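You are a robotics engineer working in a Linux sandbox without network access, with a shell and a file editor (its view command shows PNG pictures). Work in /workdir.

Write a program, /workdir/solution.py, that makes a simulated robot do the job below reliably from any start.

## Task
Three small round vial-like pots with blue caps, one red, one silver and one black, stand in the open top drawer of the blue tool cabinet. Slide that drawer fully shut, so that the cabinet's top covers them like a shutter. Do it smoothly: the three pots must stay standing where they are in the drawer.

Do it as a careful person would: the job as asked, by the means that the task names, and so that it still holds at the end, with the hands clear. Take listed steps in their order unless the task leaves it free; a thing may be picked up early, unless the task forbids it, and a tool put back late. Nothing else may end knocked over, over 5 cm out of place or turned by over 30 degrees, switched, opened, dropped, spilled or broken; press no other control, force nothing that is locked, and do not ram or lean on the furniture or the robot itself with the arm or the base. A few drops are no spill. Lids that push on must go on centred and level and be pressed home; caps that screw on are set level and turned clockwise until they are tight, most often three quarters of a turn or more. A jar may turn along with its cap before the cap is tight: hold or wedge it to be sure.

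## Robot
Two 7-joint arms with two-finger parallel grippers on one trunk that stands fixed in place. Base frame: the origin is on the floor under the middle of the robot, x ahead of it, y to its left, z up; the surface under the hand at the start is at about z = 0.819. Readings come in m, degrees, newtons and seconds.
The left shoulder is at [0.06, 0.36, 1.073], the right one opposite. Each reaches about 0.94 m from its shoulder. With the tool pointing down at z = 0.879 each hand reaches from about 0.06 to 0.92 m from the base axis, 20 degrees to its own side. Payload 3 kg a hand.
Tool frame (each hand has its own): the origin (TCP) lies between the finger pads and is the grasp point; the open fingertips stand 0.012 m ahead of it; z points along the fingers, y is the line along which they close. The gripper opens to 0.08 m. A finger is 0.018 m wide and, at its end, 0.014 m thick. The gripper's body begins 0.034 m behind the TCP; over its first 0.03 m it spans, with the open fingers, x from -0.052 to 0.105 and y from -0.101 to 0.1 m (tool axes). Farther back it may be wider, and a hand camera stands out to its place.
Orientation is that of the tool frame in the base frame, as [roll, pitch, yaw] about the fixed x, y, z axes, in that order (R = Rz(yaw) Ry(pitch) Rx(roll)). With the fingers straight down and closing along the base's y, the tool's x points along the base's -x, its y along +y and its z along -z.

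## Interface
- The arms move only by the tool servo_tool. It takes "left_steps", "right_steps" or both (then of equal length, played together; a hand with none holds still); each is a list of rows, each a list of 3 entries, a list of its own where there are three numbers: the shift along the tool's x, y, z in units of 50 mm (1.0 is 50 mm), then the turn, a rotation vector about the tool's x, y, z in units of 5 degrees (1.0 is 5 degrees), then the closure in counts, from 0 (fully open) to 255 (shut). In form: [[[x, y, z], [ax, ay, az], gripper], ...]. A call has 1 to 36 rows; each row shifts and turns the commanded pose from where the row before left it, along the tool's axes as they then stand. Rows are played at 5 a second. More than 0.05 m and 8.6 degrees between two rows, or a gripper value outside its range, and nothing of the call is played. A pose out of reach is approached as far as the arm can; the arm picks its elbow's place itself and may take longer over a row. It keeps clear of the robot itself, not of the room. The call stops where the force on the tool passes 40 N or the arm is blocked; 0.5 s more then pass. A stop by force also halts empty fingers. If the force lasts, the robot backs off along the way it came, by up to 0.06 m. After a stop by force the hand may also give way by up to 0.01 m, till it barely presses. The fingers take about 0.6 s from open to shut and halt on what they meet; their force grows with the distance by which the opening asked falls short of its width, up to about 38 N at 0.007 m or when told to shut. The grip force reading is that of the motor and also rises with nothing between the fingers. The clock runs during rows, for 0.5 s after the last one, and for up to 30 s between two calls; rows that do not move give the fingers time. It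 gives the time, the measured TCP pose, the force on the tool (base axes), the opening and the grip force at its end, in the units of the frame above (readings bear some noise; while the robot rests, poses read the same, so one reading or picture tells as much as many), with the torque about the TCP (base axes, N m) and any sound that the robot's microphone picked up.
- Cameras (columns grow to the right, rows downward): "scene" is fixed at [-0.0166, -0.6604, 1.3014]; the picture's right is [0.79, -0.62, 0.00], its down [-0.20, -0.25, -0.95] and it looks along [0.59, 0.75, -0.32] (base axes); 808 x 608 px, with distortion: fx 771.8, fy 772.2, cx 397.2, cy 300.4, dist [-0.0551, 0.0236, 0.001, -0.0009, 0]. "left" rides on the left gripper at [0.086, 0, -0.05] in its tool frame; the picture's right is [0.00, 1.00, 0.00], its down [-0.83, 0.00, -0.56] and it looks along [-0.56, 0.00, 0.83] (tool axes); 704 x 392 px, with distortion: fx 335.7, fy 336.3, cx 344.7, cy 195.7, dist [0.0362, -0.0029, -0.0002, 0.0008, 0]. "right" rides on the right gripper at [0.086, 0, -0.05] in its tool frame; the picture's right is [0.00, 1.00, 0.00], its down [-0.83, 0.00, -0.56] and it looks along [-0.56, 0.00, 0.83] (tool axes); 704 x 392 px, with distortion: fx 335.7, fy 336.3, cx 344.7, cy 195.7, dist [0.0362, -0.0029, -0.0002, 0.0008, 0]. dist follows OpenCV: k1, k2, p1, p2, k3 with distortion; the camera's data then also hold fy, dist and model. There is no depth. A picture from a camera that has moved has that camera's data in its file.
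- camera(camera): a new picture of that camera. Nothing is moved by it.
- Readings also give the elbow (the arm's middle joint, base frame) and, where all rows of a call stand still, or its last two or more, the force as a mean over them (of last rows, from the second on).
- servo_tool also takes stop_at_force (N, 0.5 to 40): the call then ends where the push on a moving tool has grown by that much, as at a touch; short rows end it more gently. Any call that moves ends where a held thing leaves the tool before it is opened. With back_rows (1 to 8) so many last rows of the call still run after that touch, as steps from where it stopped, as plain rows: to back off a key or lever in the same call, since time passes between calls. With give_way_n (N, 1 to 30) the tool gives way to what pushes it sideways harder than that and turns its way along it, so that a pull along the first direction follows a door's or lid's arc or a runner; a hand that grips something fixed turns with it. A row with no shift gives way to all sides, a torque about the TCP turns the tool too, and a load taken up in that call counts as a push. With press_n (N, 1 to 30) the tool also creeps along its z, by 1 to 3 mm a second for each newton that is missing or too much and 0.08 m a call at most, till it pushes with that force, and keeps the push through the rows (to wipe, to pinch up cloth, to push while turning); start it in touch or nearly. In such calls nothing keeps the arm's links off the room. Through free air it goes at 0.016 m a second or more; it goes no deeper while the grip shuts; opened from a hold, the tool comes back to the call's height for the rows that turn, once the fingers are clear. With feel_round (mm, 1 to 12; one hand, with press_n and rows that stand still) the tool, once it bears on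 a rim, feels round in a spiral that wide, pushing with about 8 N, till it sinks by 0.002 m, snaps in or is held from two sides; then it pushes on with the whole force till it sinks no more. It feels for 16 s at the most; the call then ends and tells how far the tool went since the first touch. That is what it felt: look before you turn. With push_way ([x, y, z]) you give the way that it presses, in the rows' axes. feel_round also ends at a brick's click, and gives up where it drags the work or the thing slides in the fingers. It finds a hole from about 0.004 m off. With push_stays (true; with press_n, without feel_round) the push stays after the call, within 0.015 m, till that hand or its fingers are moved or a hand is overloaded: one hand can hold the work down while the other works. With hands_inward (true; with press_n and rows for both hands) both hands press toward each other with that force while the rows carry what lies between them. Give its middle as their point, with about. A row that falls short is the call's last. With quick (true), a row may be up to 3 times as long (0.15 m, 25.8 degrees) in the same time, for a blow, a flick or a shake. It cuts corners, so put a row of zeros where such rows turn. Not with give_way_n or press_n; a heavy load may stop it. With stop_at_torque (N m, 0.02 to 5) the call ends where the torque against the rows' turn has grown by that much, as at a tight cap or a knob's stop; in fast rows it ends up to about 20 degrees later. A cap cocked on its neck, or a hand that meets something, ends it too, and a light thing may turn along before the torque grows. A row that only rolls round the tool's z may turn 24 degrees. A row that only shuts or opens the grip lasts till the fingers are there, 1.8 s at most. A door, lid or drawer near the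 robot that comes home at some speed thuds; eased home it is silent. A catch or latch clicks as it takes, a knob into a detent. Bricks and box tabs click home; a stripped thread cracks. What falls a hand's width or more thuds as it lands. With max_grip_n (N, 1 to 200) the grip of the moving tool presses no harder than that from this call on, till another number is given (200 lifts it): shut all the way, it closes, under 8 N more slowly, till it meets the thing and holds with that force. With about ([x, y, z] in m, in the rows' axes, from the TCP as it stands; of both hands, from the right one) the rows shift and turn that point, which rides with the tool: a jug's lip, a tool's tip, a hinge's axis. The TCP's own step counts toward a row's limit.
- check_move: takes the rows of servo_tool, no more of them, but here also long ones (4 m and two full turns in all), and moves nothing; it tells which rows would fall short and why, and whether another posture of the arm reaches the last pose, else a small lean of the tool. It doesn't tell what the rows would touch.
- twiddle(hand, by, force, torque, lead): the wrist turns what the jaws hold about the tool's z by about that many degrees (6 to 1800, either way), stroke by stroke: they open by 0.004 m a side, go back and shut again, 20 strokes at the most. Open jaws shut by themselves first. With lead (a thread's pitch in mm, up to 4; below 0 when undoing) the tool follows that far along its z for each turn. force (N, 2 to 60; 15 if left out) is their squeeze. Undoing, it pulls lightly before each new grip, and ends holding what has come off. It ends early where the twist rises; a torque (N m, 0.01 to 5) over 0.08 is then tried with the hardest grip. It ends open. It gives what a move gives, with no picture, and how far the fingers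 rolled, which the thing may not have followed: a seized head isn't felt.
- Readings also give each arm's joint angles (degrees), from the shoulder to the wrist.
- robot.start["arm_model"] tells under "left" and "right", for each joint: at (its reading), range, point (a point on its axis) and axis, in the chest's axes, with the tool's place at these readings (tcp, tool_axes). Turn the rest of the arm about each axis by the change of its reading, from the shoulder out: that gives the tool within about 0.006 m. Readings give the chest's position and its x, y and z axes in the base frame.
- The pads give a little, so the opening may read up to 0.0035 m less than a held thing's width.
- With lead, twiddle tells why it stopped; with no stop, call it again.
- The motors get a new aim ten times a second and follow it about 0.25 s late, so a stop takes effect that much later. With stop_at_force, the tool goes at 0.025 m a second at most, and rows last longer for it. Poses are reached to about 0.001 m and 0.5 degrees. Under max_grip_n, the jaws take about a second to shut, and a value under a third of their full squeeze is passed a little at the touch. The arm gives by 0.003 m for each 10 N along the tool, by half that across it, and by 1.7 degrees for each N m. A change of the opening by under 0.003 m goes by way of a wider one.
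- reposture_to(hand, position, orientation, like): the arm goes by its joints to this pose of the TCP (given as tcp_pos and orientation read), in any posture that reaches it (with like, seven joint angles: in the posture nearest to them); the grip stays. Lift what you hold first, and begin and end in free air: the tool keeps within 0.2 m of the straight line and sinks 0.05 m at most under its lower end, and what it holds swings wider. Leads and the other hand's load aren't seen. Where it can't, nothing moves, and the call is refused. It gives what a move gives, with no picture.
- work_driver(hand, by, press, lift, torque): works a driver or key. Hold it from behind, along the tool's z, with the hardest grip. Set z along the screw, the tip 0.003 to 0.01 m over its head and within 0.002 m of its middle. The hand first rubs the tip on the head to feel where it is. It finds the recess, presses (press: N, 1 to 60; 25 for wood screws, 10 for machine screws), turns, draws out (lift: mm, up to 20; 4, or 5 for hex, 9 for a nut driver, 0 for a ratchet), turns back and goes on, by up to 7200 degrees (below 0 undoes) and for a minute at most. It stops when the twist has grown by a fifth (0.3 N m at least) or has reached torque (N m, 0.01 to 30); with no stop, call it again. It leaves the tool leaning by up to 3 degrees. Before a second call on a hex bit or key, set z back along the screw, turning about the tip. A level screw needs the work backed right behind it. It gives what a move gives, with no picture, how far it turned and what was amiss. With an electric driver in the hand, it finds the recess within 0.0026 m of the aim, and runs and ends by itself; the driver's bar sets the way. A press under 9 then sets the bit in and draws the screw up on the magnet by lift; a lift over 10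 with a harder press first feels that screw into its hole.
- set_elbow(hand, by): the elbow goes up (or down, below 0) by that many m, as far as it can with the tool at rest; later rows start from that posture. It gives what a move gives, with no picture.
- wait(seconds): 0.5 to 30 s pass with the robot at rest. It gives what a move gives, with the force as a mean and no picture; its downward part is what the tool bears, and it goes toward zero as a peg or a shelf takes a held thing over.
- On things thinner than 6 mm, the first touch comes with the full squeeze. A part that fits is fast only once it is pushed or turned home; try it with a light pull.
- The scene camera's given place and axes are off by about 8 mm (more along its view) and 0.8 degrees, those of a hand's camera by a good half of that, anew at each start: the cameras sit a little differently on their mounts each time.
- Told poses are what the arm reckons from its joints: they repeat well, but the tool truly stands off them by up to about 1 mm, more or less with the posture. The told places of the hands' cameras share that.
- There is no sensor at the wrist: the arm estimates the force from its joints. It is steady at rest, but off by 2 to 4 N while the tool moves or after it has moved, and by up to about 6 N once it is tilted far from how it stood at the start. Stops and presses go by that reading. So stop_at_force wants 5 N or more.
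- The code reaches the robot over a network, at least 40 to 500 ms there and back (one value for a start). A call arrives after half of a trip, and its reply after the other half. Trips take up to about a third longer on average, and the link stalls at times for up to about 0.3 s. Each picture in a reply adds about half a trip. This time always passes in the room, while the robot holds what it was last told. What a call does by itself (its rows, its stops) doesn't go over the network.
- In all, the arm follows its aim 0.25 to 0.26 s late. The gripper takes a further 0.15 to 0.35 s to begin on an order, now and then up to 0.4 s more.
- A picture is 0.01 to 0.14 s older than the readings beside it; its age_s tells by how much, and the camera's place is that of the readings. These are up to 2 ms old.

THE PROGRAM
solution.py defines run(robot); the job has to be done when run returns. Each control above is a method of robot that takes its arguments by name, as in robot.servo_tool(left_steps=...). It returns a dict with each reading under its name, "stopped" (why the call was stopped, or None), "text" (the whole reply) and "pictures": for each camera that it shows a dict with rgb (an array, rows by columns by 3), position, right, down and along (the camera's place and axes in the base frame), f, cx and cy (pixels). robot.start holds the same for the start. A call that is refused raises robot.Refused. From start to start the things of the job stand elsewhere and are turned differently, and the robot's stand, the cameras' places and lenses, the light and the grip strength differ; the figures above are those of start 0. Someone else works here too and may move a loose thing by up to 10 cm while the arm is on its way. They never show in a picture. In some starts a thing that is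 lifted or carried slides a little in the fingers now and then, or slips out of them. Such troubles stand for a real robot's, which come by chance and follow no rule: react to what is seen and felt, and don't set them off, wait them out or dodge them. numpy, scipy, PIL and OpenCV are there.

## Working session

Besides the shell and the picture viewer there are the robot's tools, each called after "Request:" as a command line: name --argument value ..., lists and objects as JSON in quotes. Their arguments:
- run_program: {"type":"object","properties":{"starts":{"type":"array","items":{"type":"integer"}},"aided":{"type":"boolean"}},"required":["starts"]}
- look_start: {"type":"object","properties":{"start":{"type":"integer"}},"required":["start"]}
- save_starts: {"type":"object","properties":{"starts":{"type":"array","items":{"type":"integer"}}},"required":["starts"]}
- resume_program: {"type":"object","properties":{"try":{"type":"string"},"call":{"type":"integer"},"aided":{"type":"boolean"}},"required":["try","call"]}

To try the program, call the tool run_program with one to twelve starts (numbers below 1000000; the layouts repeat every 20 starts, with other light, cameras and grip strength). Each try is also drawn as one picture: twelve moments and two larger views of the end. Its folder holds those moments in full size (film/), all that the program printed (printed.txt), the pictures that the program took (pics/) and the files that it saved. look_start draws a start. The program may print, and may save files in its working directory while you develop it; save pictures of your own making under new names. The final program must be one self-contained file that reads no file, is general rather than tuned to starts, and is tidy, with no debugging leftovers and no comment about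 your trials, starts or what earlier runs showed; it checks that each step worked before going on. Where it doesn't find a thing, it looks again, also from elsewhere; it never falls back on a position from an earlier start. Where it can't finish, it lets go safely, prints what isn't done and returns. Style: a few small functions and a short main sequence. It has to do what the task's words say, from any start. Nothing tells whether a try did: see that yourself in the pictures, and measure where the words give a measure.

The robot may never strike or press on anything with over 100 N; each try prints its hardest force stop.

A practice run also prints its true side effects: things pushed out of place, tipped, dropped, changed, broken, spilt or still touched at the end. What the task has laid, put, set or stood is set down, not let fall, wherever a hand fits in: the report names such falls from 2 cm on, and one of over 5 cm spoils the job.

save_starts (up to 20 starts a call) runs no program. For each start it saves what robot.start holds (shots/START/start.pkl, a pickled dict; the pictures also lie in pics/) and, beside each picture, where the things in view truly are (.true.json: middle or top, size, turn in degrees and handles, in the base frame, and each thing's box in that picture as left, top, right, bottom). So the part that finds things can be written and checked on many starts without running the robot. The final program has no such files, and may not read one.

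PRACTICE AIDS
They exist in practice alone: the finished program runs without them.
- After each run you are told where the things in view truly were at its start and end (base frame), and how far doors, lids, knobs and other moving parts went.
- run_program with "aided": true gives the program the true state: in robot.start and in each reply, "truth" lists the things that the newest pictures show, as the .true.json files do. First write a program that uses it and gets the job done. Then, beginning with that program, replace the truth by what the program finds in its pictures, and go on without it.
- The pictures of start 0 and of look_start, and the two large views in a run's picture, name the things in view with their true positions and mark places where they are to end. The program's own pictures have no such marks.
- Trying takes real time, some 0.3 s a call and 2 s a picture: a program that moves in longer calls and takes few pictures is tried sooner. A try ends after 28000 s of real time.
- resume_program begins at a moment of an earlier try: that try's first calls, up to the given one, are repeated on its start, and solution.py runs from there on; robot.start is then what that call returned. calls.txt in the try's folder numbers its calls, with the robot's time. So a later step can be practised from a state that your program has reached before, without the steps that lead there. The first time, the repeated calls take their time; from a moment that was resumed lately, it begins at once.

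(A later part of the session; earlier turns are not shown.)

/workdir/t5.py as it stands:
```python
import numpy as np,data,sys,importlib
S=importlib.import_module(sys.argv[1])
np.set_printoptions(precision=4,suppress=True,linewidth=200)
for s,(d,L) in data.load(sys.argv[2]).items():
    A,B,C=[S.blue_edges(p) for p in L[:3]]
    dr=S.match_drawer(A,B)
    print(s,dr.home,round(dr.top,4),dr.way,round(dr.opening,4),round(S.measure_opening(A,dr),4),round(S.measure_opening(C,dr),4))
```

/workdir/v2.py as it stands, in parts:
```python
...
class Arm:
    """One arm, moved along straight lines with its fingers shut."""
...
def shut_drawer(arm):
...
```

View /workdir/view/a.png

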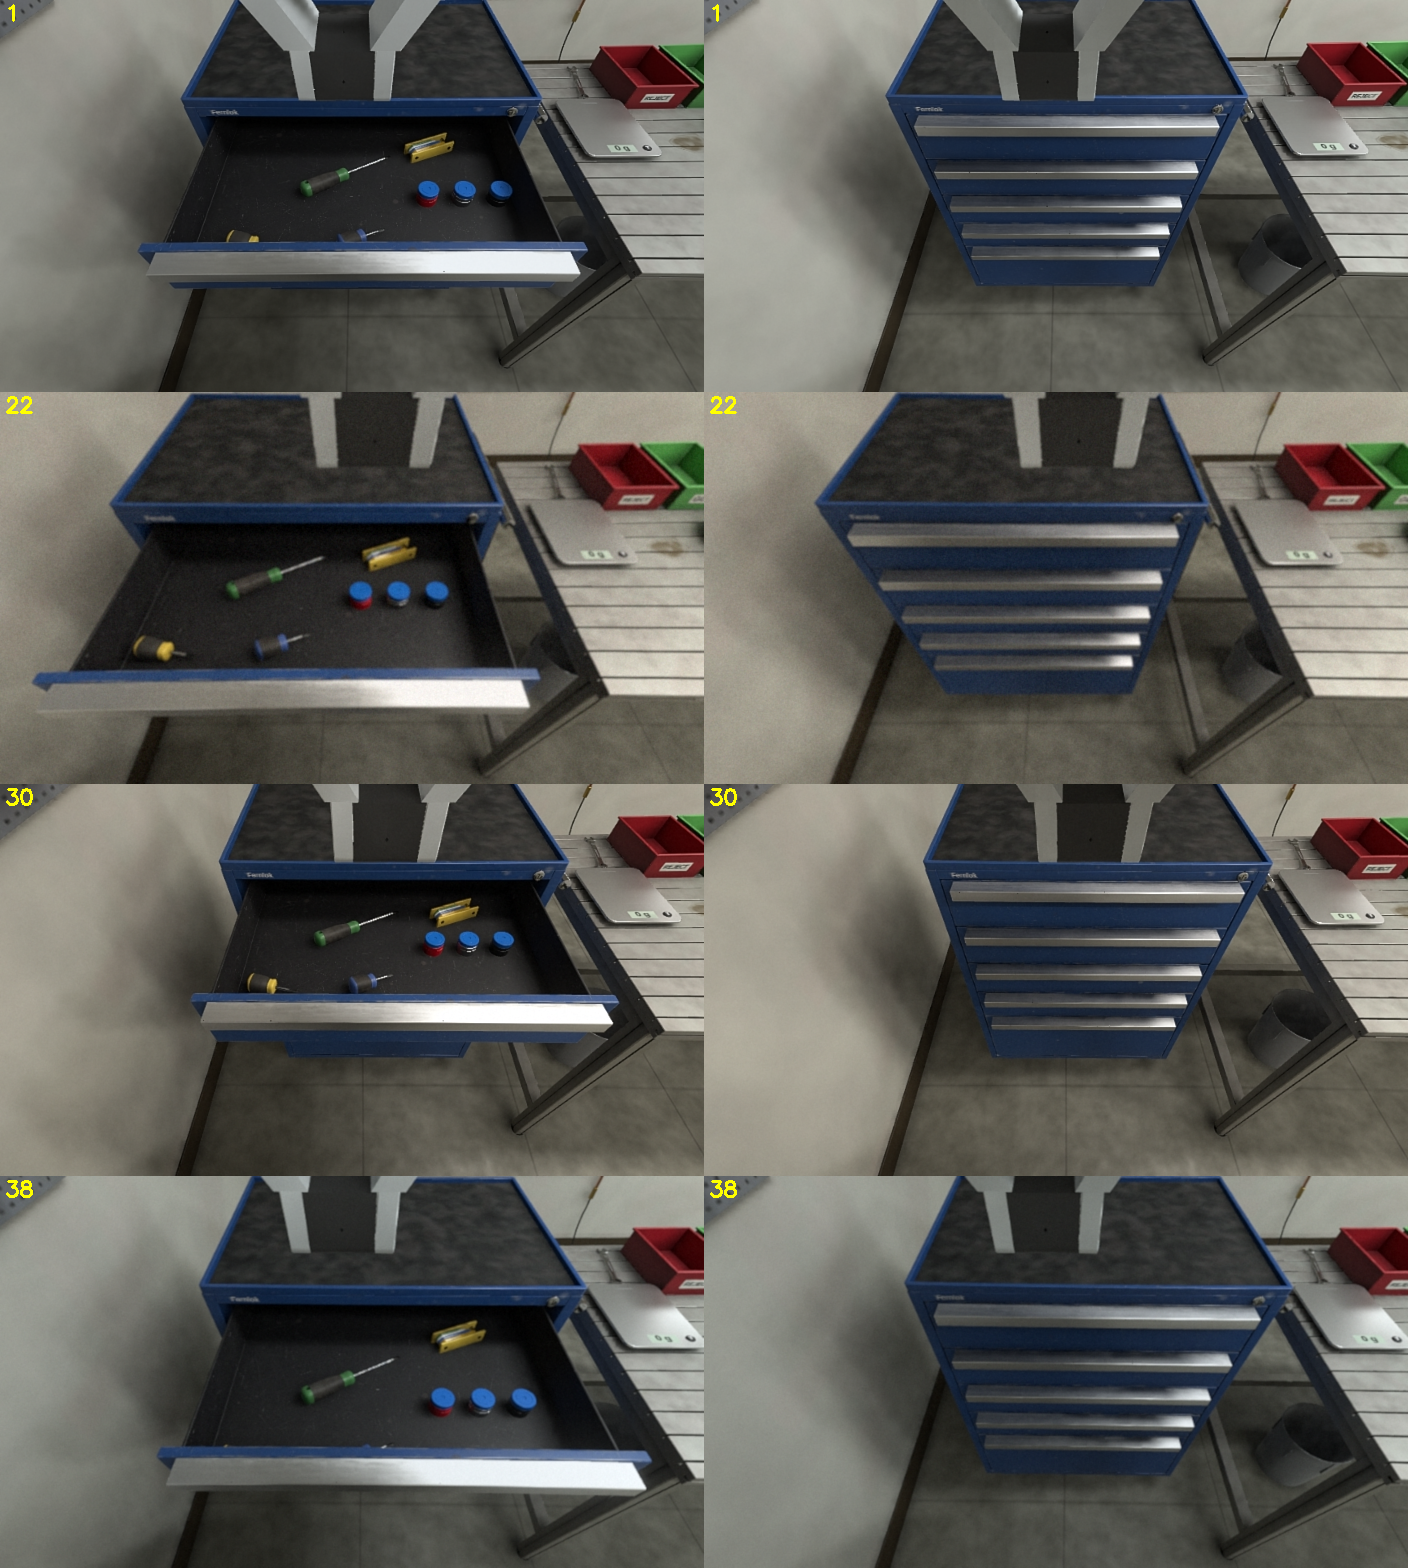

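View /workdir/runs/007_start28/film.png

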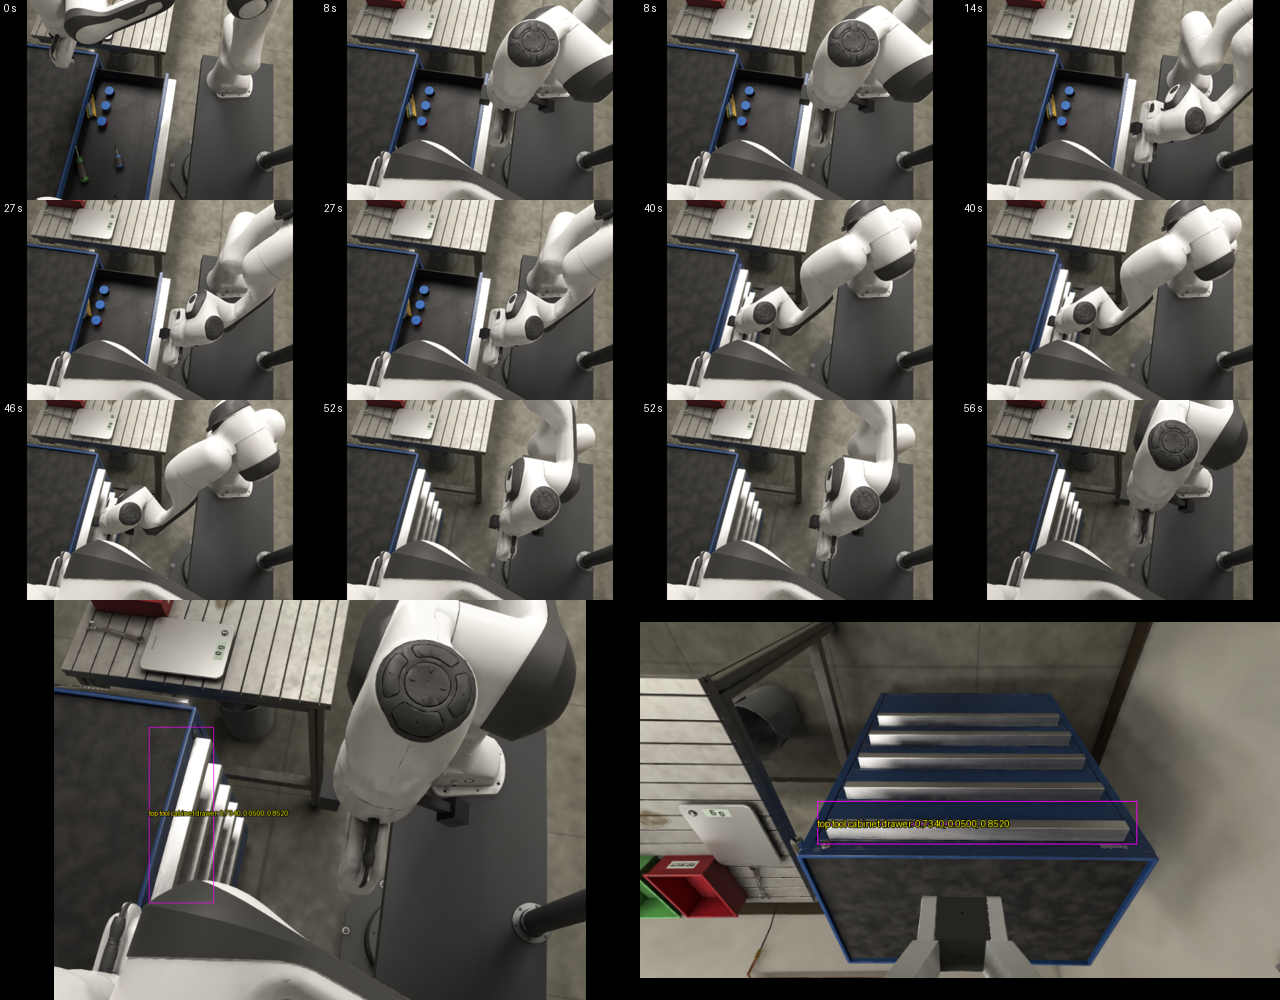

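```bash
cd /workdir && cat v2.py && cat devlog.py && ls runs
```

```text
"""Slide the top drawer of the blue tool cabinet shut without upsetting the pots in it.

The right hand's camera finds the drawer's dark opening between two long blue edges
(the top of the drawer front and the cabinet's header) in two views. The shut fingers
then push on the handle's lip until the drawer is home, and a last look confirms it.
"""
from collections import namedtuple
from itertools import product

import cv2
import numpy as np
from scipy.spatial.transform import Rotation

UP = np.array([0.0, 0.0, 1.0])

# Shape of the drawer front, in m.
FRONT_THICKNESS = 0.017
HANDLE_DEPTH = 0.033     # from the front's face to the lip's face
HANDLE_DROP = 0.003      # the handle's top under the header
LIP_DROP = 0.019         # the place to push under the front's top edge

# The push. Tilting the fingers forward keeps the gripper's body off the cabinet.
PUSH_TILT = 30
TIP_AHEAD, TIP_BELOW = 0.013, 0.006   # leading corner of the tilted fingertips, from the TCP
MARGIN = 0.018           # covers the camera's error on either side of a touch
HOVER = 0.09             # height over the pushing line at which the hand clears the drawer
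STOP_FORCE = 15
SHUT_WITHIN = 0.005
ROWS = 36
ATTEMPTS = 4

# The right arm works, since the left elbow is close to the wall.
LEFT_REST = (0.45, 0.27, 1.32)
# Pairs of a high and a low viewpoint, each as (TCP, tilt).
VIEWS = [
    (((0.26, 0.01, 1.30), 5), ((0.24, 0.01, 1.10), 15)),
    (((0.22, -0.08, 1.36), 0), ((0.22, -0.08, 1.14), 12)),
    (((0.32, 0.03, 1.36), 5), ((0.29, 0.03, 1.13), 15)),
]

# A long border of blue paint in a picture. `begins`: the blue lies on its far side.
# `metal`: its other side is bright. `normal` is that of the plane through it and `eye`.
Edge = namedtuple("Edge", "row begins metal eye rays normal")
# `home`: middle of the header's lower edge, with which the shut front is flush.
# `way`: the closing direction. `top`: height of the front's top edge.
Drawer = namedtuple("Drawer", "home way top opening")


class Trouble(Exception):
    """A step did not turn out as it should."""


# ---------------------------------------------------------------- seeing

def blue_mask(rgb):
    smooth = cv2.GaussianBlur(rgb.astype(np.float32), (0, 0), 1.5, sigmaY=0.6) + 1
    cast = np.median((smooth / smooth.mean(axis=2, keepdims=True)).reshape(-1, 3), axis=0)
    r, g, b = (smooth / cast).transpose(2, 0, 1)
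    return (b > 1.15 * r + 13) & (b > 1.05 * g + 6)


def undistort(picture, u, v):
    """Pixels as an ideal pinhole camera would have them, counted from its axis."""
    f = picture["f"]
    lens = np.array([[f, 0, picture["cx"]], [0, picture.get("fy", f), picture["cy"]], [0, 0, 1]])
    pixels = np.column_stack([u, v]).astype(float).reshape(-1, 1, 2)
    dist = np.array(picture.get("dist", np.zeros(5)), float)
    return cv2.undistortPoints(pixels, lens, dist).reshape(-1, 2).T * f


def long_lines(x, y, least=130):
    """Yield (slope, offset) and the members of each long, roughly level line of points."""
    slopes = np.linspace(-0.5, 0.5, 251)
    free = np.ones(len(x), bool)
    while free.sum() >= least:
        votes = np.array([np.histogram((y - s * x)[free], 400, (-400, 400))[0] for s in slopes])
        if votes.max() < least / 2:
            return
        best, band = np.unravel_index(votes.argmax(), votes.shape)
        line = (slopes[best], 2 * band - 399)
        for _ in range(3):
            members = free & (abs(y - np.polyval(line, x)) < 1.5)
            line = np.polyfit(x[members], y[members], 1)
        if members.sum() < least:
            return
        yield line, members
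        free &= abs(y - np.polyval(line, x)) > 3


def blue_edges(picture):
    """The long borders of blue paint that cross a hand camera's picture, near ones first."""
    rgb, f, eye = picture["rgb"], picture["f"], np.array(picture["position"])
    axes = np.array([picture["right"], picture["down"], picture["along"]])
    change = np.diff(blue_mask(rgb).astype(int), axis=0)
    change[:5] = change[-5:] = 0
    edges = []
    for side in (1, -1):
        v, u = np.nonzero(change == side)
        if not len(v):
            continue
        x, y = undistort(picture, u, v + 0.5)
        paint, beside = rgb[v + 3 * side, u, 2], rgb[v - 4 * side, u].mean(axis=1)
        for (slope, row), on in long_lines(x, y):
            rays = np.column_stack([x[on], y[on], np.full(on.sum(), f)]) @ axes
            normal = np.array([slope, -1, row / f]) @ axes
            metal = np.median(beside[on]) > 0.85 * np.median(paint[on])
            edges.append(Edge(row, side > 0, metal, eye, rays, normal))
    return sorted(edges, key=lambda edge: edge.row)


def on_plane(edge, point, normal):
    """Where the lines of sight to an edge meet a plane."""
    return edge.eye + edge.rays * ((point - edge.eye) @ normal / (edge.rays @ normal))[:, None]


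def dark_gaps(edges):
    """Pairs of edges that have something dark between them."""
    dark = [edge for edge in edges if not edge.metal]
    return [(near, far) for near, far in product(dark, dark)
            if far.begins and not near.begins and far.row > near.row + 8]


def direction(points):
    """Unit vector along a line of points, pointing to the robot's left."""
    axis = np.linalg.svd(points - points.mean(axis=0), full_matrices=False)[2][0]
    return axis * np.sign(axis[1])


def fit_drawer(front, header):
    """The drawer with these points on its front's inner edge and on the header, if plausible."""
    across, parallel = direction(front), direction(header)
    ends = np.percentile(front @ across, [1, 99])
    middle = front.mean(axis=0) + across * (ends.mean() - front.mean(axis=0) @ across)
    way = np.cross(across + parallel, UP)
    way /= np.linalg.norm(way)
    span = header.mean(axis=0) - middle
    level = abs(span[2]) < 0.02 and abs(across[2]) < 0.05 and across @ parallel > 0.998
    if level and 0.4 < np.ptp(ends) < 0.8 and 0.02 < span @ way < 0.45:
        home = middle + way * (span @ way) + UP * span[2]
        return Drawer(home, way, middle[2], span @ way + FRONT_THICKNESS)
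    return None


def measure_opening(edges, drawer):
    """How far the top handle's root stands out of the cabinet, or None if it is not seen."""
    root = drawer.home - HANDLE_DROP * UP
    outs = [np.mean((root - on_plane(edge, root, UP)) @ drawer.way)
            for edge in edges if edge.begins and edge.metal]
    return min((out for out in outs if out > -0.015), default=None)


def match_drawer(high, low):
    """The open drawer that the edges of two views agree on, or None."""
    for gap, same_gap in product(dark_gaps(high), dark_gaps(low)):
        drawer = fit_drawer(*(on_plane(a, b.eye, b.normal) for a, b in zip(gap, same_gap)))
        opening = measure_opening(high, drawer) if drawer else None
        if opening is not None and abs(opening - drawer.opening) < 0.02:
            return drawer
    return None


# ---------------------------------------------------------------- moving

def aim(tilt, way=(1, 0)):
    """Tool orientation with the fingers tilted from straight down toward `way`."""
    heading = np.degrees(np.arctan2(way[1], way[0]))
    return Rotation.from_euler("yz", [180 - tilt, heading], degrees=True)


class Arm:
    """One arm, moved along straight lines with its fingers shut."""

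    def __init__(self, robot, side):
        self.robot, self.side = robot, side
        self.note(robot.start)

    def note(self, reply):
        self.position = np.array(reply[f"{self.side}_tcp_pos"])
        self.rotation = Rotation.from_euler("xyz", reply[f"{self.side}_orientation"], degrees=True)

    def play(self, shifts, turn=(0, 0, 0), **options):
        """Play base-frame shifts, each with the same tool-frame turn; tell why it stopped."""
        rows, rotation = [], self.rotation
        for shift in shifts:
            rows.append([(rotation.inv().apply(shift) / 0.05).tolist(),
                         (np.degrees(turn) / 5).tolist(), 255])
            rotation = rotation * Rotation.from_rotvec(turn)
        reply = self.robot.servo_tool(**{f"{self.side}_steps": rows}, **options)
        self.note(reply)
        return reply["stopped"]

    def move(self, goal, rotation, **options):
        """Go to a pose through free air."""
        shift = np.array(goal) - self.position
        turn = (self.rotation.inv() * rotation).as_rotvec()
        count = int(max(np.linalg.norm(shift) / 0.025, np.degrees(np.linalg.norm(turn)) / 5)) + 2
        count = min(count, ROWS)
        stopped = self.play([shift / count] * count, turn / count, **options)
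        if stopped or np.linalg.norm(goal - self.position) > 0.008:
            raise Trouble(f"the {self.side} hand did not reach {np.round(goal, 3)} ({stopped})")

    def creep(self, way):
        """Feel forward across the zone where a touch is due; True if something holds."""
        return bool(self.play([way * 2 * MARGIN / ROWS] * ROWS, stop_at_force=STOP_FORCE))

    def glide(self, way, distance):
        """Push forward, easing in and out; True if something holds."""
        share = np.sin(np.pi * (np.arange(ROWS) + 0.5) / ROWS) ** 2
        shifts = np.outer(distance * share / share.sum(), way)
        return bool(self.play(shifts, stop_at_force=STOP_FORCE))

    def look(self, place, tilt):
        self.move(place, aim(tilt))
        return blue_edges(self.robot.camera(camera=self.side)["pictures"][self.side])


# ---------------------------------------------------------------- the job

def find_drawer(arm):
    for high, low in VIEWS:
        drawer = match_drawer(arm.look(*high), arm.look(*low))
        if drawer:
            return drawer
    raise Trouble("no open drawer was found from any viewpoint")


def check_opening(arm, drawer):
    for high, (place, tilt) in VIEWS:
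        arm.move(place, aim(tilt))
        opening = measure_opening(arm.look(*high), drawer)
        if opening is not None:
            return opening
    raise Trouble("the drawer's handle was not seen again from any viewpoint")


def push_home(arm, drawer):
    """Push the handle until something holds it, back away, and tell if that was the end stop."""
    way, rotation = drawer.way, aim(PUSH_TILT, drawer.way)
    end = drawer.home - (HANDLE_DEPTH + TIP_AHEAD) * way
    end[2] = drawer.top - LIP_DROP + TIP_BELOW
    end -= np.cross(UP, way) * np.clip(end[1], -0.05, 0.05)   # leaves the arm room to fold
    start = end - (drawer.opening + MARGIN) * way

    arm.move(start + HOVER * UP, rotation)
    lowering = [(start - arm.position) / 12] * 12
    held = arm.play(lowering, stop_at_force=STOP_FORCE) or arm.creep(way)
    if not held and (end - arm.position) @ way > MARGIN:
        held = arm.glide(way, (end - arm.position) @ way - MARGIN)
    held = held or arm.creep(way)
    at_end_stop = held and np.linalg.norm(end - arm.position) < MARGIN

    arm.move(arm.position - 0.025 * way, rotation)
    arm.move(arm.position + HOVER * UP, rotation)
    return at_end_stop


def shut_drawer(arm):
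    drawer = find_drawer(arm)
    for _ in range(ATTEMPTS):
        at_end_stop = push_home(arm, drawer)
        opening = check_opening(arm, drawer)
        if at_end_stop and opening < SHUT_WITHIN:
            return opening
        drawer = drawer._replace(opening=max(opening, 0))
    raise Trouble(f"the drawer did not come home; it looks {opening * 1000:.0f} mm open")


def run(robot):
    left, right = Arm(robot, "left"), Arm(robot, "right")
    try:
        left.move(LEFT_REST, aim(0))
        opening = shut_drawer(right)
        print(f"Done: the drawer is at its end stop and flush to {abs(opening) * 1000:.1f} mm.")
    except (Trouble, robot.Refused) as trouble:
        print(f"Not done: the drawer is not known to be shut, as {trouble}.")
        right.play([(-0.005, 0, 0)] * 4 + [0.01 * UP] * 8, stop_at_force=STOP_FORCE)

_run = run
def run(robot):
    import pickle
    log=[]
    class R:
        start=robot.start; Refused=robot.Refused
        def servo_tool(s, **k):
            h='left' if 'left_steps' in k else 'right'
            r = robot.servo_tool(**k)
            log.append((h,r['time_s'],r[h+'_tcp_pos'], r[h+'_elbow'], r[h+'_joint angles'], r[h+'_ft_force'], (r['stopped'] or '')[:70], r.get('heard')))
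            return r
        def camera(s, **k):
            r=robot.camera(**k); pics.append(('right',r['pictures']['right'])); return r
    pics=[]
    log.append(('start',robot.start['left_tcp_pos'],robot.start['left_elbow']))
    try: _run(R())
    finally:
        open('moves.txt','w').write('\n'.join(map(str,log))+'\n'); pickle.dump((None,pics),open('log.pkl','wb'))
002_start0
003_start1
003_start10
003_start11
003_start13
003_start14
003_start15
003_start19
003_start3
003_start4
003_start5
003_start8
003_start9
004_start1
004_start22
004_start26
004_start27
004_start30
004_start9
005_start30
006_start30
007_start1
007_start22
007_start23
007_start25
007_start28
007_start30
007_start35
007_start38
```

```bash
cd /workdir && for d in runs/007_*; do echo $d; cat $d/printed.txt | head -3; head -2 $d/moves.txt; done; cat runs/007_start28/moves.txt
```

```text
runs/007_start1
Done: the drawer is at its end stop and flush to 0.5 mm.
('start', [0.5441, 0.2767, 1.1523], [0.0709, 0.3521, 1.3991])
('left', 2.4, [0.4498, 0.2696, 1.3199], [0.0009, 0.358, 1.3939], [5.4, -24.9, 5.3, 107.2, 2.5, 97.7, 10.6], [-0.4, 0.8, 0.5], '', None)
runs/007_start22
Done: the drawer is at its end stop and flush to 6.0 mm.
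('start', [0.5312, 0.4486, 1.144], [0.0608, 0.3637, 1.3999])
('left', 3.1, [0.45, 0.2699, 1.32], [-0.0019, 0.3451, 1.3932], [-0.8, -25.4, 9.9, 107.2, 4.2, 97.7, 8.9], [-1.2, 0.5, 1.8], '', None)
runs/007_start23
Done: the drawer is at its end stop and flush to 1.8 mm.
('start', [0.4861, 0.3874, 1.1371], [0.009, 0.364, 1.3949])
('left', 2.6, [0.4496, 0.2698, 1.3199], [-0.0001, 0.355, 1.394], [4.2, -25.0, 6.3, 107.2, 2.7, 97.7, 10.2], [-1.1, -0.1, 0.4], '', None)
runs/007_start25
Done: the drawer is at its end stop and flush to 3.6 mm.
('start', [0.5426, 0.2083, 1.1172], [0.089, 0.346, 1.3979])
('left', 2.8, [0.4503, 0.2704, 1.3195], [0.0021, 0.367, 1.3938], [10.2, -24.9, 2.0, 107.3, 0.8, 97.4, 12.1], [0.1, 2.4, 1.2], '', None)
runs/007_start28
Done: the drawer is at its end stop and flush to 2.4 mm.
('start', [0.5577, 0.3821, 1.1495], [0.08, 0.3611, 1.399])
('left', 3.0, [0.4493, 0.2704, 1.3201], [-0.001, 0.3509, 1.394], [2.2, -25.2, 7.7, 107.3, 3.3, 97.7, 9.7], [0.8, 1.2, 0.2], '', None)
runs/007_start30
Done: the drawer is at its end stop and flush to 2.3 mm.
('start', [0.5467, 0.1786, 1.1813], [0.0959, 0.3429, 1.3971])
('left', 2.5, [0.45, 0.2699, 1.3198], [0.0039, 0.3711, 1.3949], [12.1, -24.7, 0.7, 107.1, 0.1, 97.7, 12.7], [1.5, 0.3, 0.9], '', None)
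runs/007_start35
Done: the drawer is at its end stop and flush to 2.8 mm.
('start', [0.5586, 0.124, 1.1372], [0.127, 0.3281, 1.3911])
('left', 3.1, [0.4509, 0.2702, 1.3201], [0.005, 0.3779, 1.3951], [15.3, -24.7, -1.7, 107.2, -0.7, 97.5, 13.6], [-1.0, 0.0, -2.7], '', None)
runs/007_start38
Done: the drawer is at its end stop and flush to 4.8 mm.
('start', [0.5843, 0.1605, 1.0916], [0.145, 0.3291, 1.3871])
('left', 3.2, [0.4509, 0.2696, 1.3201], [0.0039, 0.3679, 1.3948], [10.5, -24.6, 1.8, 107.0, 0.8, 97.7, 12.1], [2.0, -1.7, -0.9], '', None)
('start', [0.5577, 0.3821, 1.1495], [0.08, 0.3611, 1.399])
('left', 3.0, [0.4493, 0.2704, 1.3201], [-0.001, 0.3509, 1.394], [2.2, -25.2, 7.7, 107.3, 3.3, 97.7, 9.7], [0.8, 1.2, 0.2], '', None)
('right', 7.5, [0.2595, 0.0105, 1.2999], [-0.032, -0.364, 1.386], [26.4, -28.2, 27.0, 110.2, 8.4, 92.0, 51.4], [-0.9, -0.3, -0.9], '', None)
('right', 11.3, [0.24, 0.0103, 1.0999], [-0.0791, -0.3798, 1.3681], [28.7, -35.8, 36.6, 144.8, 8.7, 57.9, 56.8], [-0.4, -0.3, -0.1], '', None)
('right', 14.1, [0.2507, 0.0016, 1.0047], [-0.0971, -0.3461, 1.3589], [19.7, -35.4, 53.4, 158.1, -0.3, 34.1, 70.9], [-1.5, -0.7, -1.0], '', None)
('right', 18.6, [0.2513, 0.0034, 0.9146], [-0.0612, -0.278, 1.3649], [-0.9, -26.6, 75.0, 160.5, -9.6, 18.8, 83.9], [-1.8, 1.4, 0.6], '', None)
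('right', 26.8, [0.2867, 0.0031, 0.9153], [-0.0398, -0.2599, 1.368], [-10.1, -24.6, 77.8, 158.6, -12.9, 16.2, 81.5], [-5.5, 0.7, -4.2], '', None)
('right', 40.1, [0.5505, 0.0003, 0.9167], [0.135, -0.181, 1.336], [-94.4, -25.1, 131.9, 130.1, -10.3, 10.7, 54.3], [-3.5, 2.8, -1.4], '', None)
('right', 44.5, [0.5624, -0.0003, 0.9171], [0.1429, -0.1801, 1.333], [-97.2, -25.7, 133.9, 128.3, -8.9, 11.4, 52.1], [-0.7, 0.2, -1.0], 'stopped in row 17 (right hand): the force on the tool changed by as mu', 'click')
('right', 45.9, [0.5368, -0.0001, 0.9169], [0.123, -0.1799, 1.3379], [-89.5, -24.8, 128.0, 132.5, -10.8, 9.6, 56.0], [-1.8, -1.5, -1.0], '', None)
('right', 47.9, [0.5373, -0.0004, 1.0068], [0.1089, -0.2429, 1.3739], [-75.8, -12.7, 113.6, 130.4, -20.6, 22.4, 58.8], [-2.0, 0.0, 0.1], '', None)
('right', 51.6, [0.24, 0.0091, 1.1005], [0.1669, -0.4659, 1.3628], [-64.9, 37.4, 140.7, 142.2, -39.8, 71.0, 95.9], [-0.2, -0.2, -0.9], '', None)
('right', 54.6, [0.2597, 0.0106, 1.3003], [0.162, -0.4391, 1.3731], [-60.6, 33.3, 142.5, 108.6, -25.0, 98.0, 83.0], [-0.8, -0.5, -1.6], '', None)
```

View /workdir/start0/pics/000_scene.png

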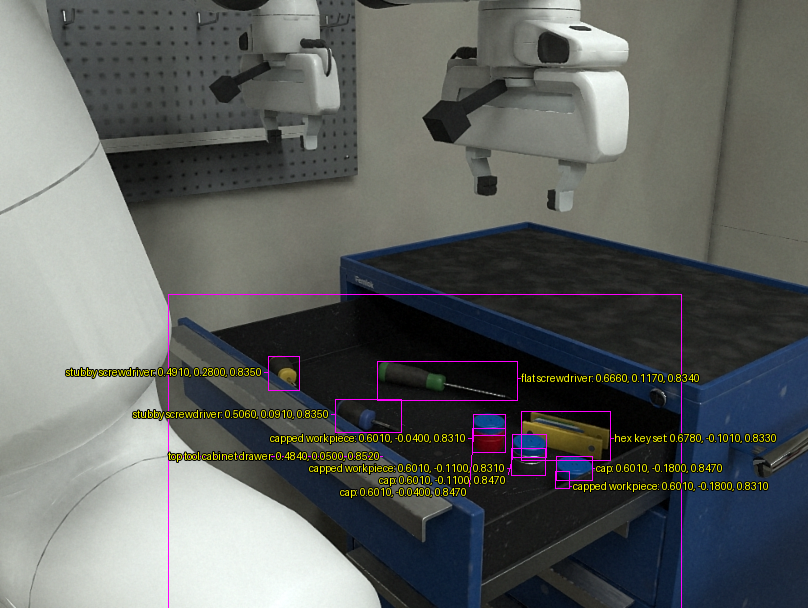

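```bash
cd /workdir && cp v2.py v3.py && python3 - <<'E'
s=open('v3.py').read()
s=s.replace("HANDLE_DROP = 0.003 ","HANDLE_DROP = 0.001 ")
s=s.replace("LEFT_REST = (0.45, 0.27, 1.32)","LEFT_REST = (0.45, 0.25, 1.32)")
s=s.replace("""            return opening
        drawer = drawer._replace""","""            return
        drawer = drawer._replace""")
s=s.replace("""        opening = shut_drawer(right)
        print(f"Done: the drawer is at its end stop and flush to {abs(opening) * 1000:.1f} mm.")
""","""        shut_drawer(right)
        print("Done: the drawer is at its end stop and looks flush with the cabinet.")
""")
s=s.replace("SHUT_WITHIN = 0.005","SHUT_WITHIN = 0.008      # what the camera can tell from flush")
open('v3.py','w').write(s)
E
python3 t5.py v3 'runs/007_*'
cat > devpaths.py <<'E'

_mo = measure_opening
def measure_opening(edges, drawer):
    r = _mo(edges, drawer); print('opening', r); return r
_run2 = run
def run(robot):
    global VIEWS
    k = int(abs(robot.start['left_tcp_pos'][0]) * 1e4) % 2 + 1
    VIEWS = VIEWS[k:] + VIEWS[:k]
    print('views from', k)
    g = Arm.glide; n=[0]
    def glide(self, way, d):
        n[0]+=1
        if n[0]==1:
            frac = [0.3,0.6,0.85][int(abs(robot.start['left_tcp_pos'][1]) * 1e4) % 3]
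            print('short glide', frac)
            g(self, way, d*frac); return True
        return g(self, way, d)
    Arm.glide = glide
    _run2(robot)
E
cat v3.py devlog.py devpaths.py > solution.py
```

```text
1 [0.7092 0.002  0.9284] 0.9275 [ 1.      0.0014 -0.    ] 0.3007 0.3 0.0021
22 [0.6524 0.0953 0.9373] 0.9335 [ 1.     -0.0024  0.    ] 0.3003 0.3013 -0.0036
23 [0.7109 0.0933 0.9307] 0.9286 [ 1.     -0.0007  0.    ] 0.2985 0.299 0.0008
25 [ 0.6594 -0.0567  0.9386] 0.9317 [ 1.      0.0059 -0.    ] 0.2987 0.3005 -0.0012
28 [0.614  0.0496 0.9299] 0.9273 [ 1.     -0.0074  0.    ] 0.299 0.2981 -0.0002
30 [ 0.7576 -0.0609  0.9368] 0.9328 [ 1.     -0.0055  0.    ] 0.2982 0.3006 0.0006
35 [ 0.7579 -0.0499  0.9307] 0.9285 [ 1.     -0.0034  0.    ] 0.2968 0.2981 0.0001
38 [ 0.6593 -0.052   0.9369] 0.9326 [ 1.     -0.0076  0.    ] 0.2995 0.3002 -0.0024
```

Request:
run_program --starts '[41,42,46,47,50,52,56,57]'

```text
start 41: the program ran to its end; ended at 84 s after 24 calls; force stops 0; side effects: none; picture: runs/008_start41/film.png
truly, at the start (base frame, m): top tool cabinet drawer middle [0.534, 0.0, 0.852], slid to 0.3 (shut 0.0, open 0.375); capped workpiece middle [0.591, -0.129, 0.831], turned -90.0 degrees; capped workpiece middle [0.591, -0.199, 0.831], turned -90.0 degrees; capped workpiece middle [0.591, -0.269, 0.831], turned -90.0 degrees; stubby screwdriver middle [0.481, 0.191, 0.835], turned -98.0 degrees; cap middle [0.591, -0.199, 0.847], turned -90.0 degrees; cap middle [0.591, -0.129, 0.847], turned -90.0 degrees; cap middle [0.591, -0.269, 0.847], turned -90.0 degrees; stubby screwdriver middle [0.496, 0.001, 0.835], turned -64.0 degrees; flat screwdriver middle [0.656, 0.028, 0.834], turned -59.0 degrees; hex key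 set middle [0.728, -0.151, 0.833], turned -68.0 degrees
truly, at the end (base frame, m): top tool cabinet drawer middle [0.834, 0.0, 0.852], slid to -0.0 (shut 0.0, open 0.375); capped workpiece middle [0.891, -0.129, 0.831], turned -90.0 degrees
truly, parts that move: top tool cabinet drawer slides from 0 (shut) to 375 (open) mm: 300 at the start, -0 to 300 on the way, -0 at the end; third tool cabinet drawer slides from 0 (shut) to 375 (open) mm: 0 at the start, 0 to 0 on the way, 0 at the end
views from 2
opening 0.29739860905727794
short glide 0.6
opening 0.12513219348752475
opening -0.0007912930139074905
Done: the drawer is at its end stop and looks flush with the cabinet.

start 42: the program ran to its end; ended at 83 s after 24 calls; force stops 0; side effects: none; picture: runs/008_start42/film.png
truly, at the start (base frame, m): top tool cabinet drawer middle [0.484, 0.1, 0.852], slid to 0.3 (shut 0.0, open 0.375); capped workpiece middle [0.566, 0.01, 0.831], turned -90.0 degrees; capped workpiece middle [0.566, -0.06, 0.831], turned -90.0 degrees; capped workpiece middle [0.566, -0.13, 0.831], turned -90.0 degrees; cap middle [0.566, -0.13, 0.847], turned -90.0 degrees; cap middle [0.566, -0.06, 0.847], turned -90.0 degrees; cap middle [0.566, 0.01, 0.847], turned -90.0 degrees; hex key set middle [0.678, -0.051, 0.833], turned -68.0 degrees; stubby screwdriver middle [0.456, 0.33, 0.835], turned -98.0 degrees; flat screwdriver middle [0.631, 0.167, 0.834], turned -59.0 degrees; stubby screwdriver middle [0.471, 0.141, 0.835], turned -64.0 degrees
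truly, at the end (base frame, m): top tool cabinet drawer middle [0.784, 0.1, 0.852], slid to -0.0 (shut 0.0, open 0.375); capped workpiece middle [0.866, 0.01, 0.831], turned -90.0 degrees
truly, parts that move: top tool cabinet drawer slides from 0 (shut) to 375 (open) mm: 300 at the start, -0 to 300 on the way, -0 at the end; second tool cabinet drawer slides from 0 (shut) to 375 (open) mm: 0 at the start, 0 to 0 on the way, 0 at the end; third tool cabinet drawer slides from 0 (shut) to 375 (open) mm: 0 at the start, 0 to 0 on the way, 0 at the end
views from 2
opening 0.299850072926494
short glide 0.85
opening 0.06144223080631886
opening -0.0017073386326417089
Done: the drawer is at its end stop and looks flush with the cabinet.

start 46: the program ran to its end; ended at 91 s after 24 calls; force stops 0; side effects: none; picture: runs/008_start46/film.png
truly, at the start (base frame, m): top tool cabinet drawer middle [0.484, 0.05, 0.852], slid to 0.3 (shut 0.0, open 0.375); capped workpiece middle [0.541, -0.077, 0.831], turned -90.0 degrees; capped workpiece middle [0.541, -0.147, 0.831], turned -90.0 degrees; capped workpiece middle [0.541, -0.217, 0.831], turned -90.0 degrees; stubby screwdriver middle [0.431, 0.244, 0.835], turned -98.0 degrees; hex key set middle [0.678, -0.101, 0.833], turned -68.0 degrees; cap middle [0.541, -0.147, 0.847], turned -90.0 degrees; cap middle [0.541, -0.217, 0.847], turned -90.0 degrees; cap middle [0.541, -0.077, 0.847], turned -90.0 degrees; flat screwdriver middle [0.606, 0.08, 0.834], turned -59.0 degrees; stubby screwdriver middle [0.446, 0.054, 0.835], turned -64.0 degrees
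truly, at the end (base frame, m): top tool cabinet drawer middle [0.784, 0.05, 0.852], slid to -0.0 (shut 0.0, open 0.375); capped workpiece middle [0.841, -0.077, 0.831], turned -90.0 degrees; capped workpiece middle [0.841, -0.147, 0.831], turned -90.0 degrees
truly, parts that move: top tool cabinet drawer slides from 0 (shut) to 375 (open) mm: 300 at the start, -0 to 300 on the way, -0 at the end; second tool cabinet drawer slides from 0 (shut) to 375 (open) mm: 0 at the start, 0 to 0 on the way, 0 at the end; third tool cabinet drawer slides from 0 (shut) to 375 (open) mm: 0 at the start, 0 to 0 on the way, 0 at the end
views from 1
opening 0.2982157547103556
short glide 0.85
opening 0.0576036705442334
opening -0.0007907697255402946
Done: the drawer is at its end stop and looks flush with the cabinet.

start 47: the program ran to its end; ended at 82 s after 24 calls; force stops 0; side effects: none; picture: runs/008_start47/film.png
truly, at the start (base frame, m): top tool cabinet drawer middle [0.484, 0.05, 0.852], slid to 0.3 (shut 0.0, open 0.375); capped workpiece middle [0.541, -0.086, 0.831], turned -90.0 degrees; capped workpiece middle [0.541, -0.156, 0.831], turned -90.0 degrees; capped workpiece middle [0.541, -0.226, 0.831], turned -90.0 degrees; cap middle [0.541, -0.226, 0.847], turned -90.0 degrees; cap middle [0.541, -0.156, 0.847], turned -90.0 degrees; stubby screwdriver middle [0.431, 0.234, 0.835], turned -98.0 degrees; hex key set middle [0.678, -0.101, 0.833], turned -68.0 degrees; cap middle [0.541, -0.086, 0.847], turned -90.0 degrees; stubby screwdriver middle [0.446, 0.045, 0.835], turned -64.0 degrees; flat screwdriver middle [0.606, 0.071, 0.834], turned -59.0 degrees
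truly, at the end (base frame, m): top tool cabinet drawer middle [0.784, 0.05, 0.852], slid to -0.0 (shut 0.0, open 0.375); capped workpiece middle [0.841, -0.086, 0.831], turned -90.0 degrees; capped workpiece middle [0.841, -0.156, 0.831], turned -90.0 degrees
truly, parts that move: top tool cabinet drawer slides from 0 (shut) to 375 (open) mm: 300 at the start, -0 to 300 on the way, -0 at the end
views from 2
opening 0.29563843219553604
short glide 0.3
opening 0.19682908657480808
opening -0.0010645508252440663
Done: the drawer is at its end stop and looks flush with the cabinet.

start 50: the program ran to its end; ended at 84 s after 24 calls; force stops 0; side effects: none; picture: runs/008_start50/film.png
truly, at the start (base frame, m): top tool cabinet drawer middle [0.584, -0.05, 0.852], slid to 0.3 (shut 0.0, open 0.375); capped workpiece middle [0.674, -0.14, 0.831], turned -90.0 degrees; capped workpiece middle [0.674, -0.21, 0.831], turned -90.0 degrees; capped workpiece middle [0.674, -0.28, 0.831], turned -90.0 degrees; stubby screwdriver middle [0.564, 0.18, 0.835], turned -98.0 degrees; stubby screwdriver middle [0.579, -0.009, 0.835], turned -64.0 degrees; flat screwdriver middle [0.739, 0.017, 0.834], turned -59.0 degrees; cap middle [0.674, -0.28, 0.847], turned -90.0 degrees; cap middle [0.674, -0.21, 0.847], turned -90.0 degrees; cap middle [0.674, -0.14, 0.847], turned -90.0 degrees; hex key set middle [0.778, -0.201, 0.833], turned -68.0 degrees
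truly, at the end (base frame, m): top tool cabinet drawer middle [0.884, -0.05, 0.852], slid to -0.0 (shut 0.0, open 0.375); capped workpiece middle [0.974, -0.14, 0.831], turned -90.0 degrees; capped workpiece middle [0.974, -0.21, 0.831], turned -90.0 degrees; capped workpiece middle [0.974, -0.28, 0.831], turned -90.0 degrees
truly, parts that move: top tool cabinet drawer slides from 0 (shut) to 375 (open) mm: 300 at the start, -0 to 300 on the way, -0 at the end; second tool cabinet drawer slides from 0 (shut) to 375 (open) mm: 0 at the start, 0 to 0 on the way, 0 at the end; third tool cabinet drawer slides from 0 (shut) to 375 (open) mm: 0 at the start, 0 to 0 on the way, 0 at the end
views from 2
opening 0.301188486141226
short glide 0.85
opening 0.058352978103156185
opening -0.0004388837393888
Done: the drawer is at its end stop and looks flush with the cabinet.

start 52: the program ran to its end; ended at 83 s after 24 calls; force stops 0; side effects: none; picture: runs/008_start52/film.png
truly, at the start (base frame, m): top tool cabinet drawer middle [0.484, 0.05, 0.852], slid to 0.3 (shut 0.0, open 0.375); capped workpiece middle [0.594, -0.04, 0.831], turned -90.0 degrees; capped workpiece middle [0.594, -0.11, 0.831], turned -90.0 degrees; capped workpiece middle [0.594, -0.18, 0.831], turned -90.0 degrees; cap middle [0.594, -0.18, 0.847], turned -90.0 degrees; cap middle [0.594, -0.11, 0.847], turned -90.0 degrees; cap middle [0.594, -0.04, 0.847], turned -90.0 degrees; stubby screwdriver middle [0.484, 0.28, 0.835], turned -98.0 degrees; hex key set middle [0.678, -0.101, 0.833], turned -68.0 degrees; stubby screwdriver middle [0.499, 0.091, 0.835], turned -64.0 degrees; flat screwdriver middle [0.659, 0.117, 0.834], turned -59.0 degrees
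truly, at the end (base frame, m): top tool cabinet drawer middle [0.784, 0.05, 0.852], slid to -0.0 (shut 0.0, open 0.375); capped workpiece middle [0.894, -0.04, 0.831], turned -90.0 degrees; capped workpiece middle [0.894, -0.11, 0.831], turned -90.0 degrees; capped workpiece middle [0.894, -0.18, 0.831], turned -90.0 degrees
truly, parts that move: top tool cabinet drawer slides from 0 (shut) to 375 (open) mm: 300 at the start, -0 to 300 on the way, -0 at the end; third tool cabinet drawer slides from 0 (shut) to 375 (open) mm: 0 at the start, 0 to 0 on the way, 0 at the end
views from 1
opening 0.29605388571345376
short glide 0.6
opening 0.12631851795477347
opening -0.0001735339519159504
Done: the drawer is at its end stop and looks flush with the cabinet.

start 56: the program ran to its end; ended at 90 s after 24 calls; force stops 0; side effects: none; picture: runs/008_start56/film.png
truly, at the start (base frame, m): top tool cabinet drawer middle [0.534, 0.0, 0.852], slid to 0.3 (shut 0.0, open 0.375); capped workpiece middle [0.591, -0.133, 0.831], turned -90.0 degrees; capped workpiece middle [0.591, -0.203, 0.831], turned -90.0 degrees; capped workpiece middle [0.591, -0.273, 0.831], turned -90.0 degrees; cap middle [0.591, -0.203, 0.847], turned -90.0 degrees; cap middle [0.591, -0.133, 0.847], turned -90.0 degrees; cap middle [0.591, -0.273, 0.847], turned -90.0 degrees; stubby screwdriver middle [0.481, 0.187, 0.835], turned -98.0 degrees; stubby screwdriver middle [0.496, -0.003, 0.835], turned -64.0 degrees; hex key set middle [0.728, -0.151, 0.833], turned -68.0 degrees; flat screwdriver middle [0.656, 0.024, 0.834], turned -59.0 degrees
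truly, at the end (base frame, m): top tool cabinet drawer middle [0.834, 0.0, 0.852], slid to -0.0 (shut 0.0, open 0.375); capped workpiece middle [0.891, -0.133, 0.831], turned -90.0 degrees; capped workpiece middle [0.891, -0.203, 0.831], turned -90.0 degrees
truly, parts that move: top tool cabinet drawer slides from 0 (shut) to 375 (open) mm: 300 at the start, -0 to 300 on the way, -0 at the end; second tool cabinet drawer slides from 0 (shut) to 375 (open) mm: 0 at the start, 0 to 0 on the way, 0 at the end; third tool cabinet drawer slides from 0 (shut) to 375 (open) mm: 0 at the start, 0 to 0 on the way, 0 at the end
views from 2
opening 0.2970269348731122
short glide 0.85
opening 0.05733788069297221
opening -0.0009662292500988328
Done: the drawer is at its end stop and looks flush with the cabinet.

start 57: the program ran to its end; ended at 83 s after 24 calls; force stops 0; side effects: none; picture: runs/008_start57/film.png
truly, at the start (base frame, m): top tool cabinet drawer middle [0.484, 0.05, 0.852], slid to 0.3 (shut 0.0, open 0.375); capped workpiece middle [0.541, -0.075, 0.831], turned -90.0 degrees; capped workpiece middle [0.541, -0.145, 0.831], turned -90.0 degrees; capped workpiece middle [0.541, -0.215, 0.831], turned -90.0 degrees; stubby screwdriver middle [0.431, 0.245, 0.835], turned -98.0 degrees; cap middle [0.541, -0.215, 0.847], turned -90.0 degrees; cap middle [0.541, -0.145, 0.847], turned -90.0 degrees; flat screwdriver middle [0.606, 0.082, 0.834], turned -59.0 degrees; cap middle [0.541, -0.075, 0.847], turned -90.0 degrees; stubby screwdriver middle [0.446, 0.056, 0.835], turned -64.0 degrees; hex key set middle [0.678, -0.101, 0.833], turned -68.0 degrees
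truly, at the end (base frame, m): top tool cabinet drawer middle [0.784, 0.05, 0.852], slid to -0.0 (shut 0.0, open 0.375); capped workpiece middle [0.841, -0.075, 0.831], turned -90.0 degrees
truly, parts that move: top tool cabinet drawer slides from 0 (shut) to 375 (open) mm: 300 at the start, -0 to 300 on the way, -0 at the end; second tool cabinet drawer slides from 0 (shut) to 375 (open) mm: 0 at the start, 0 to 0 on the way, 0 at the end; third tool cabinet drawer slides from 0 (shut) to 375 (open) mm: 0 at the start, 0 to 0 on the way, 0 at the end
views from 2
opening 0.29646857739467797
short glide 0.85
opening 0.05653168920227501
opening -0.0016135717036726695
Done: the drawer is at its end stop and looks flush with the cabinet.
```

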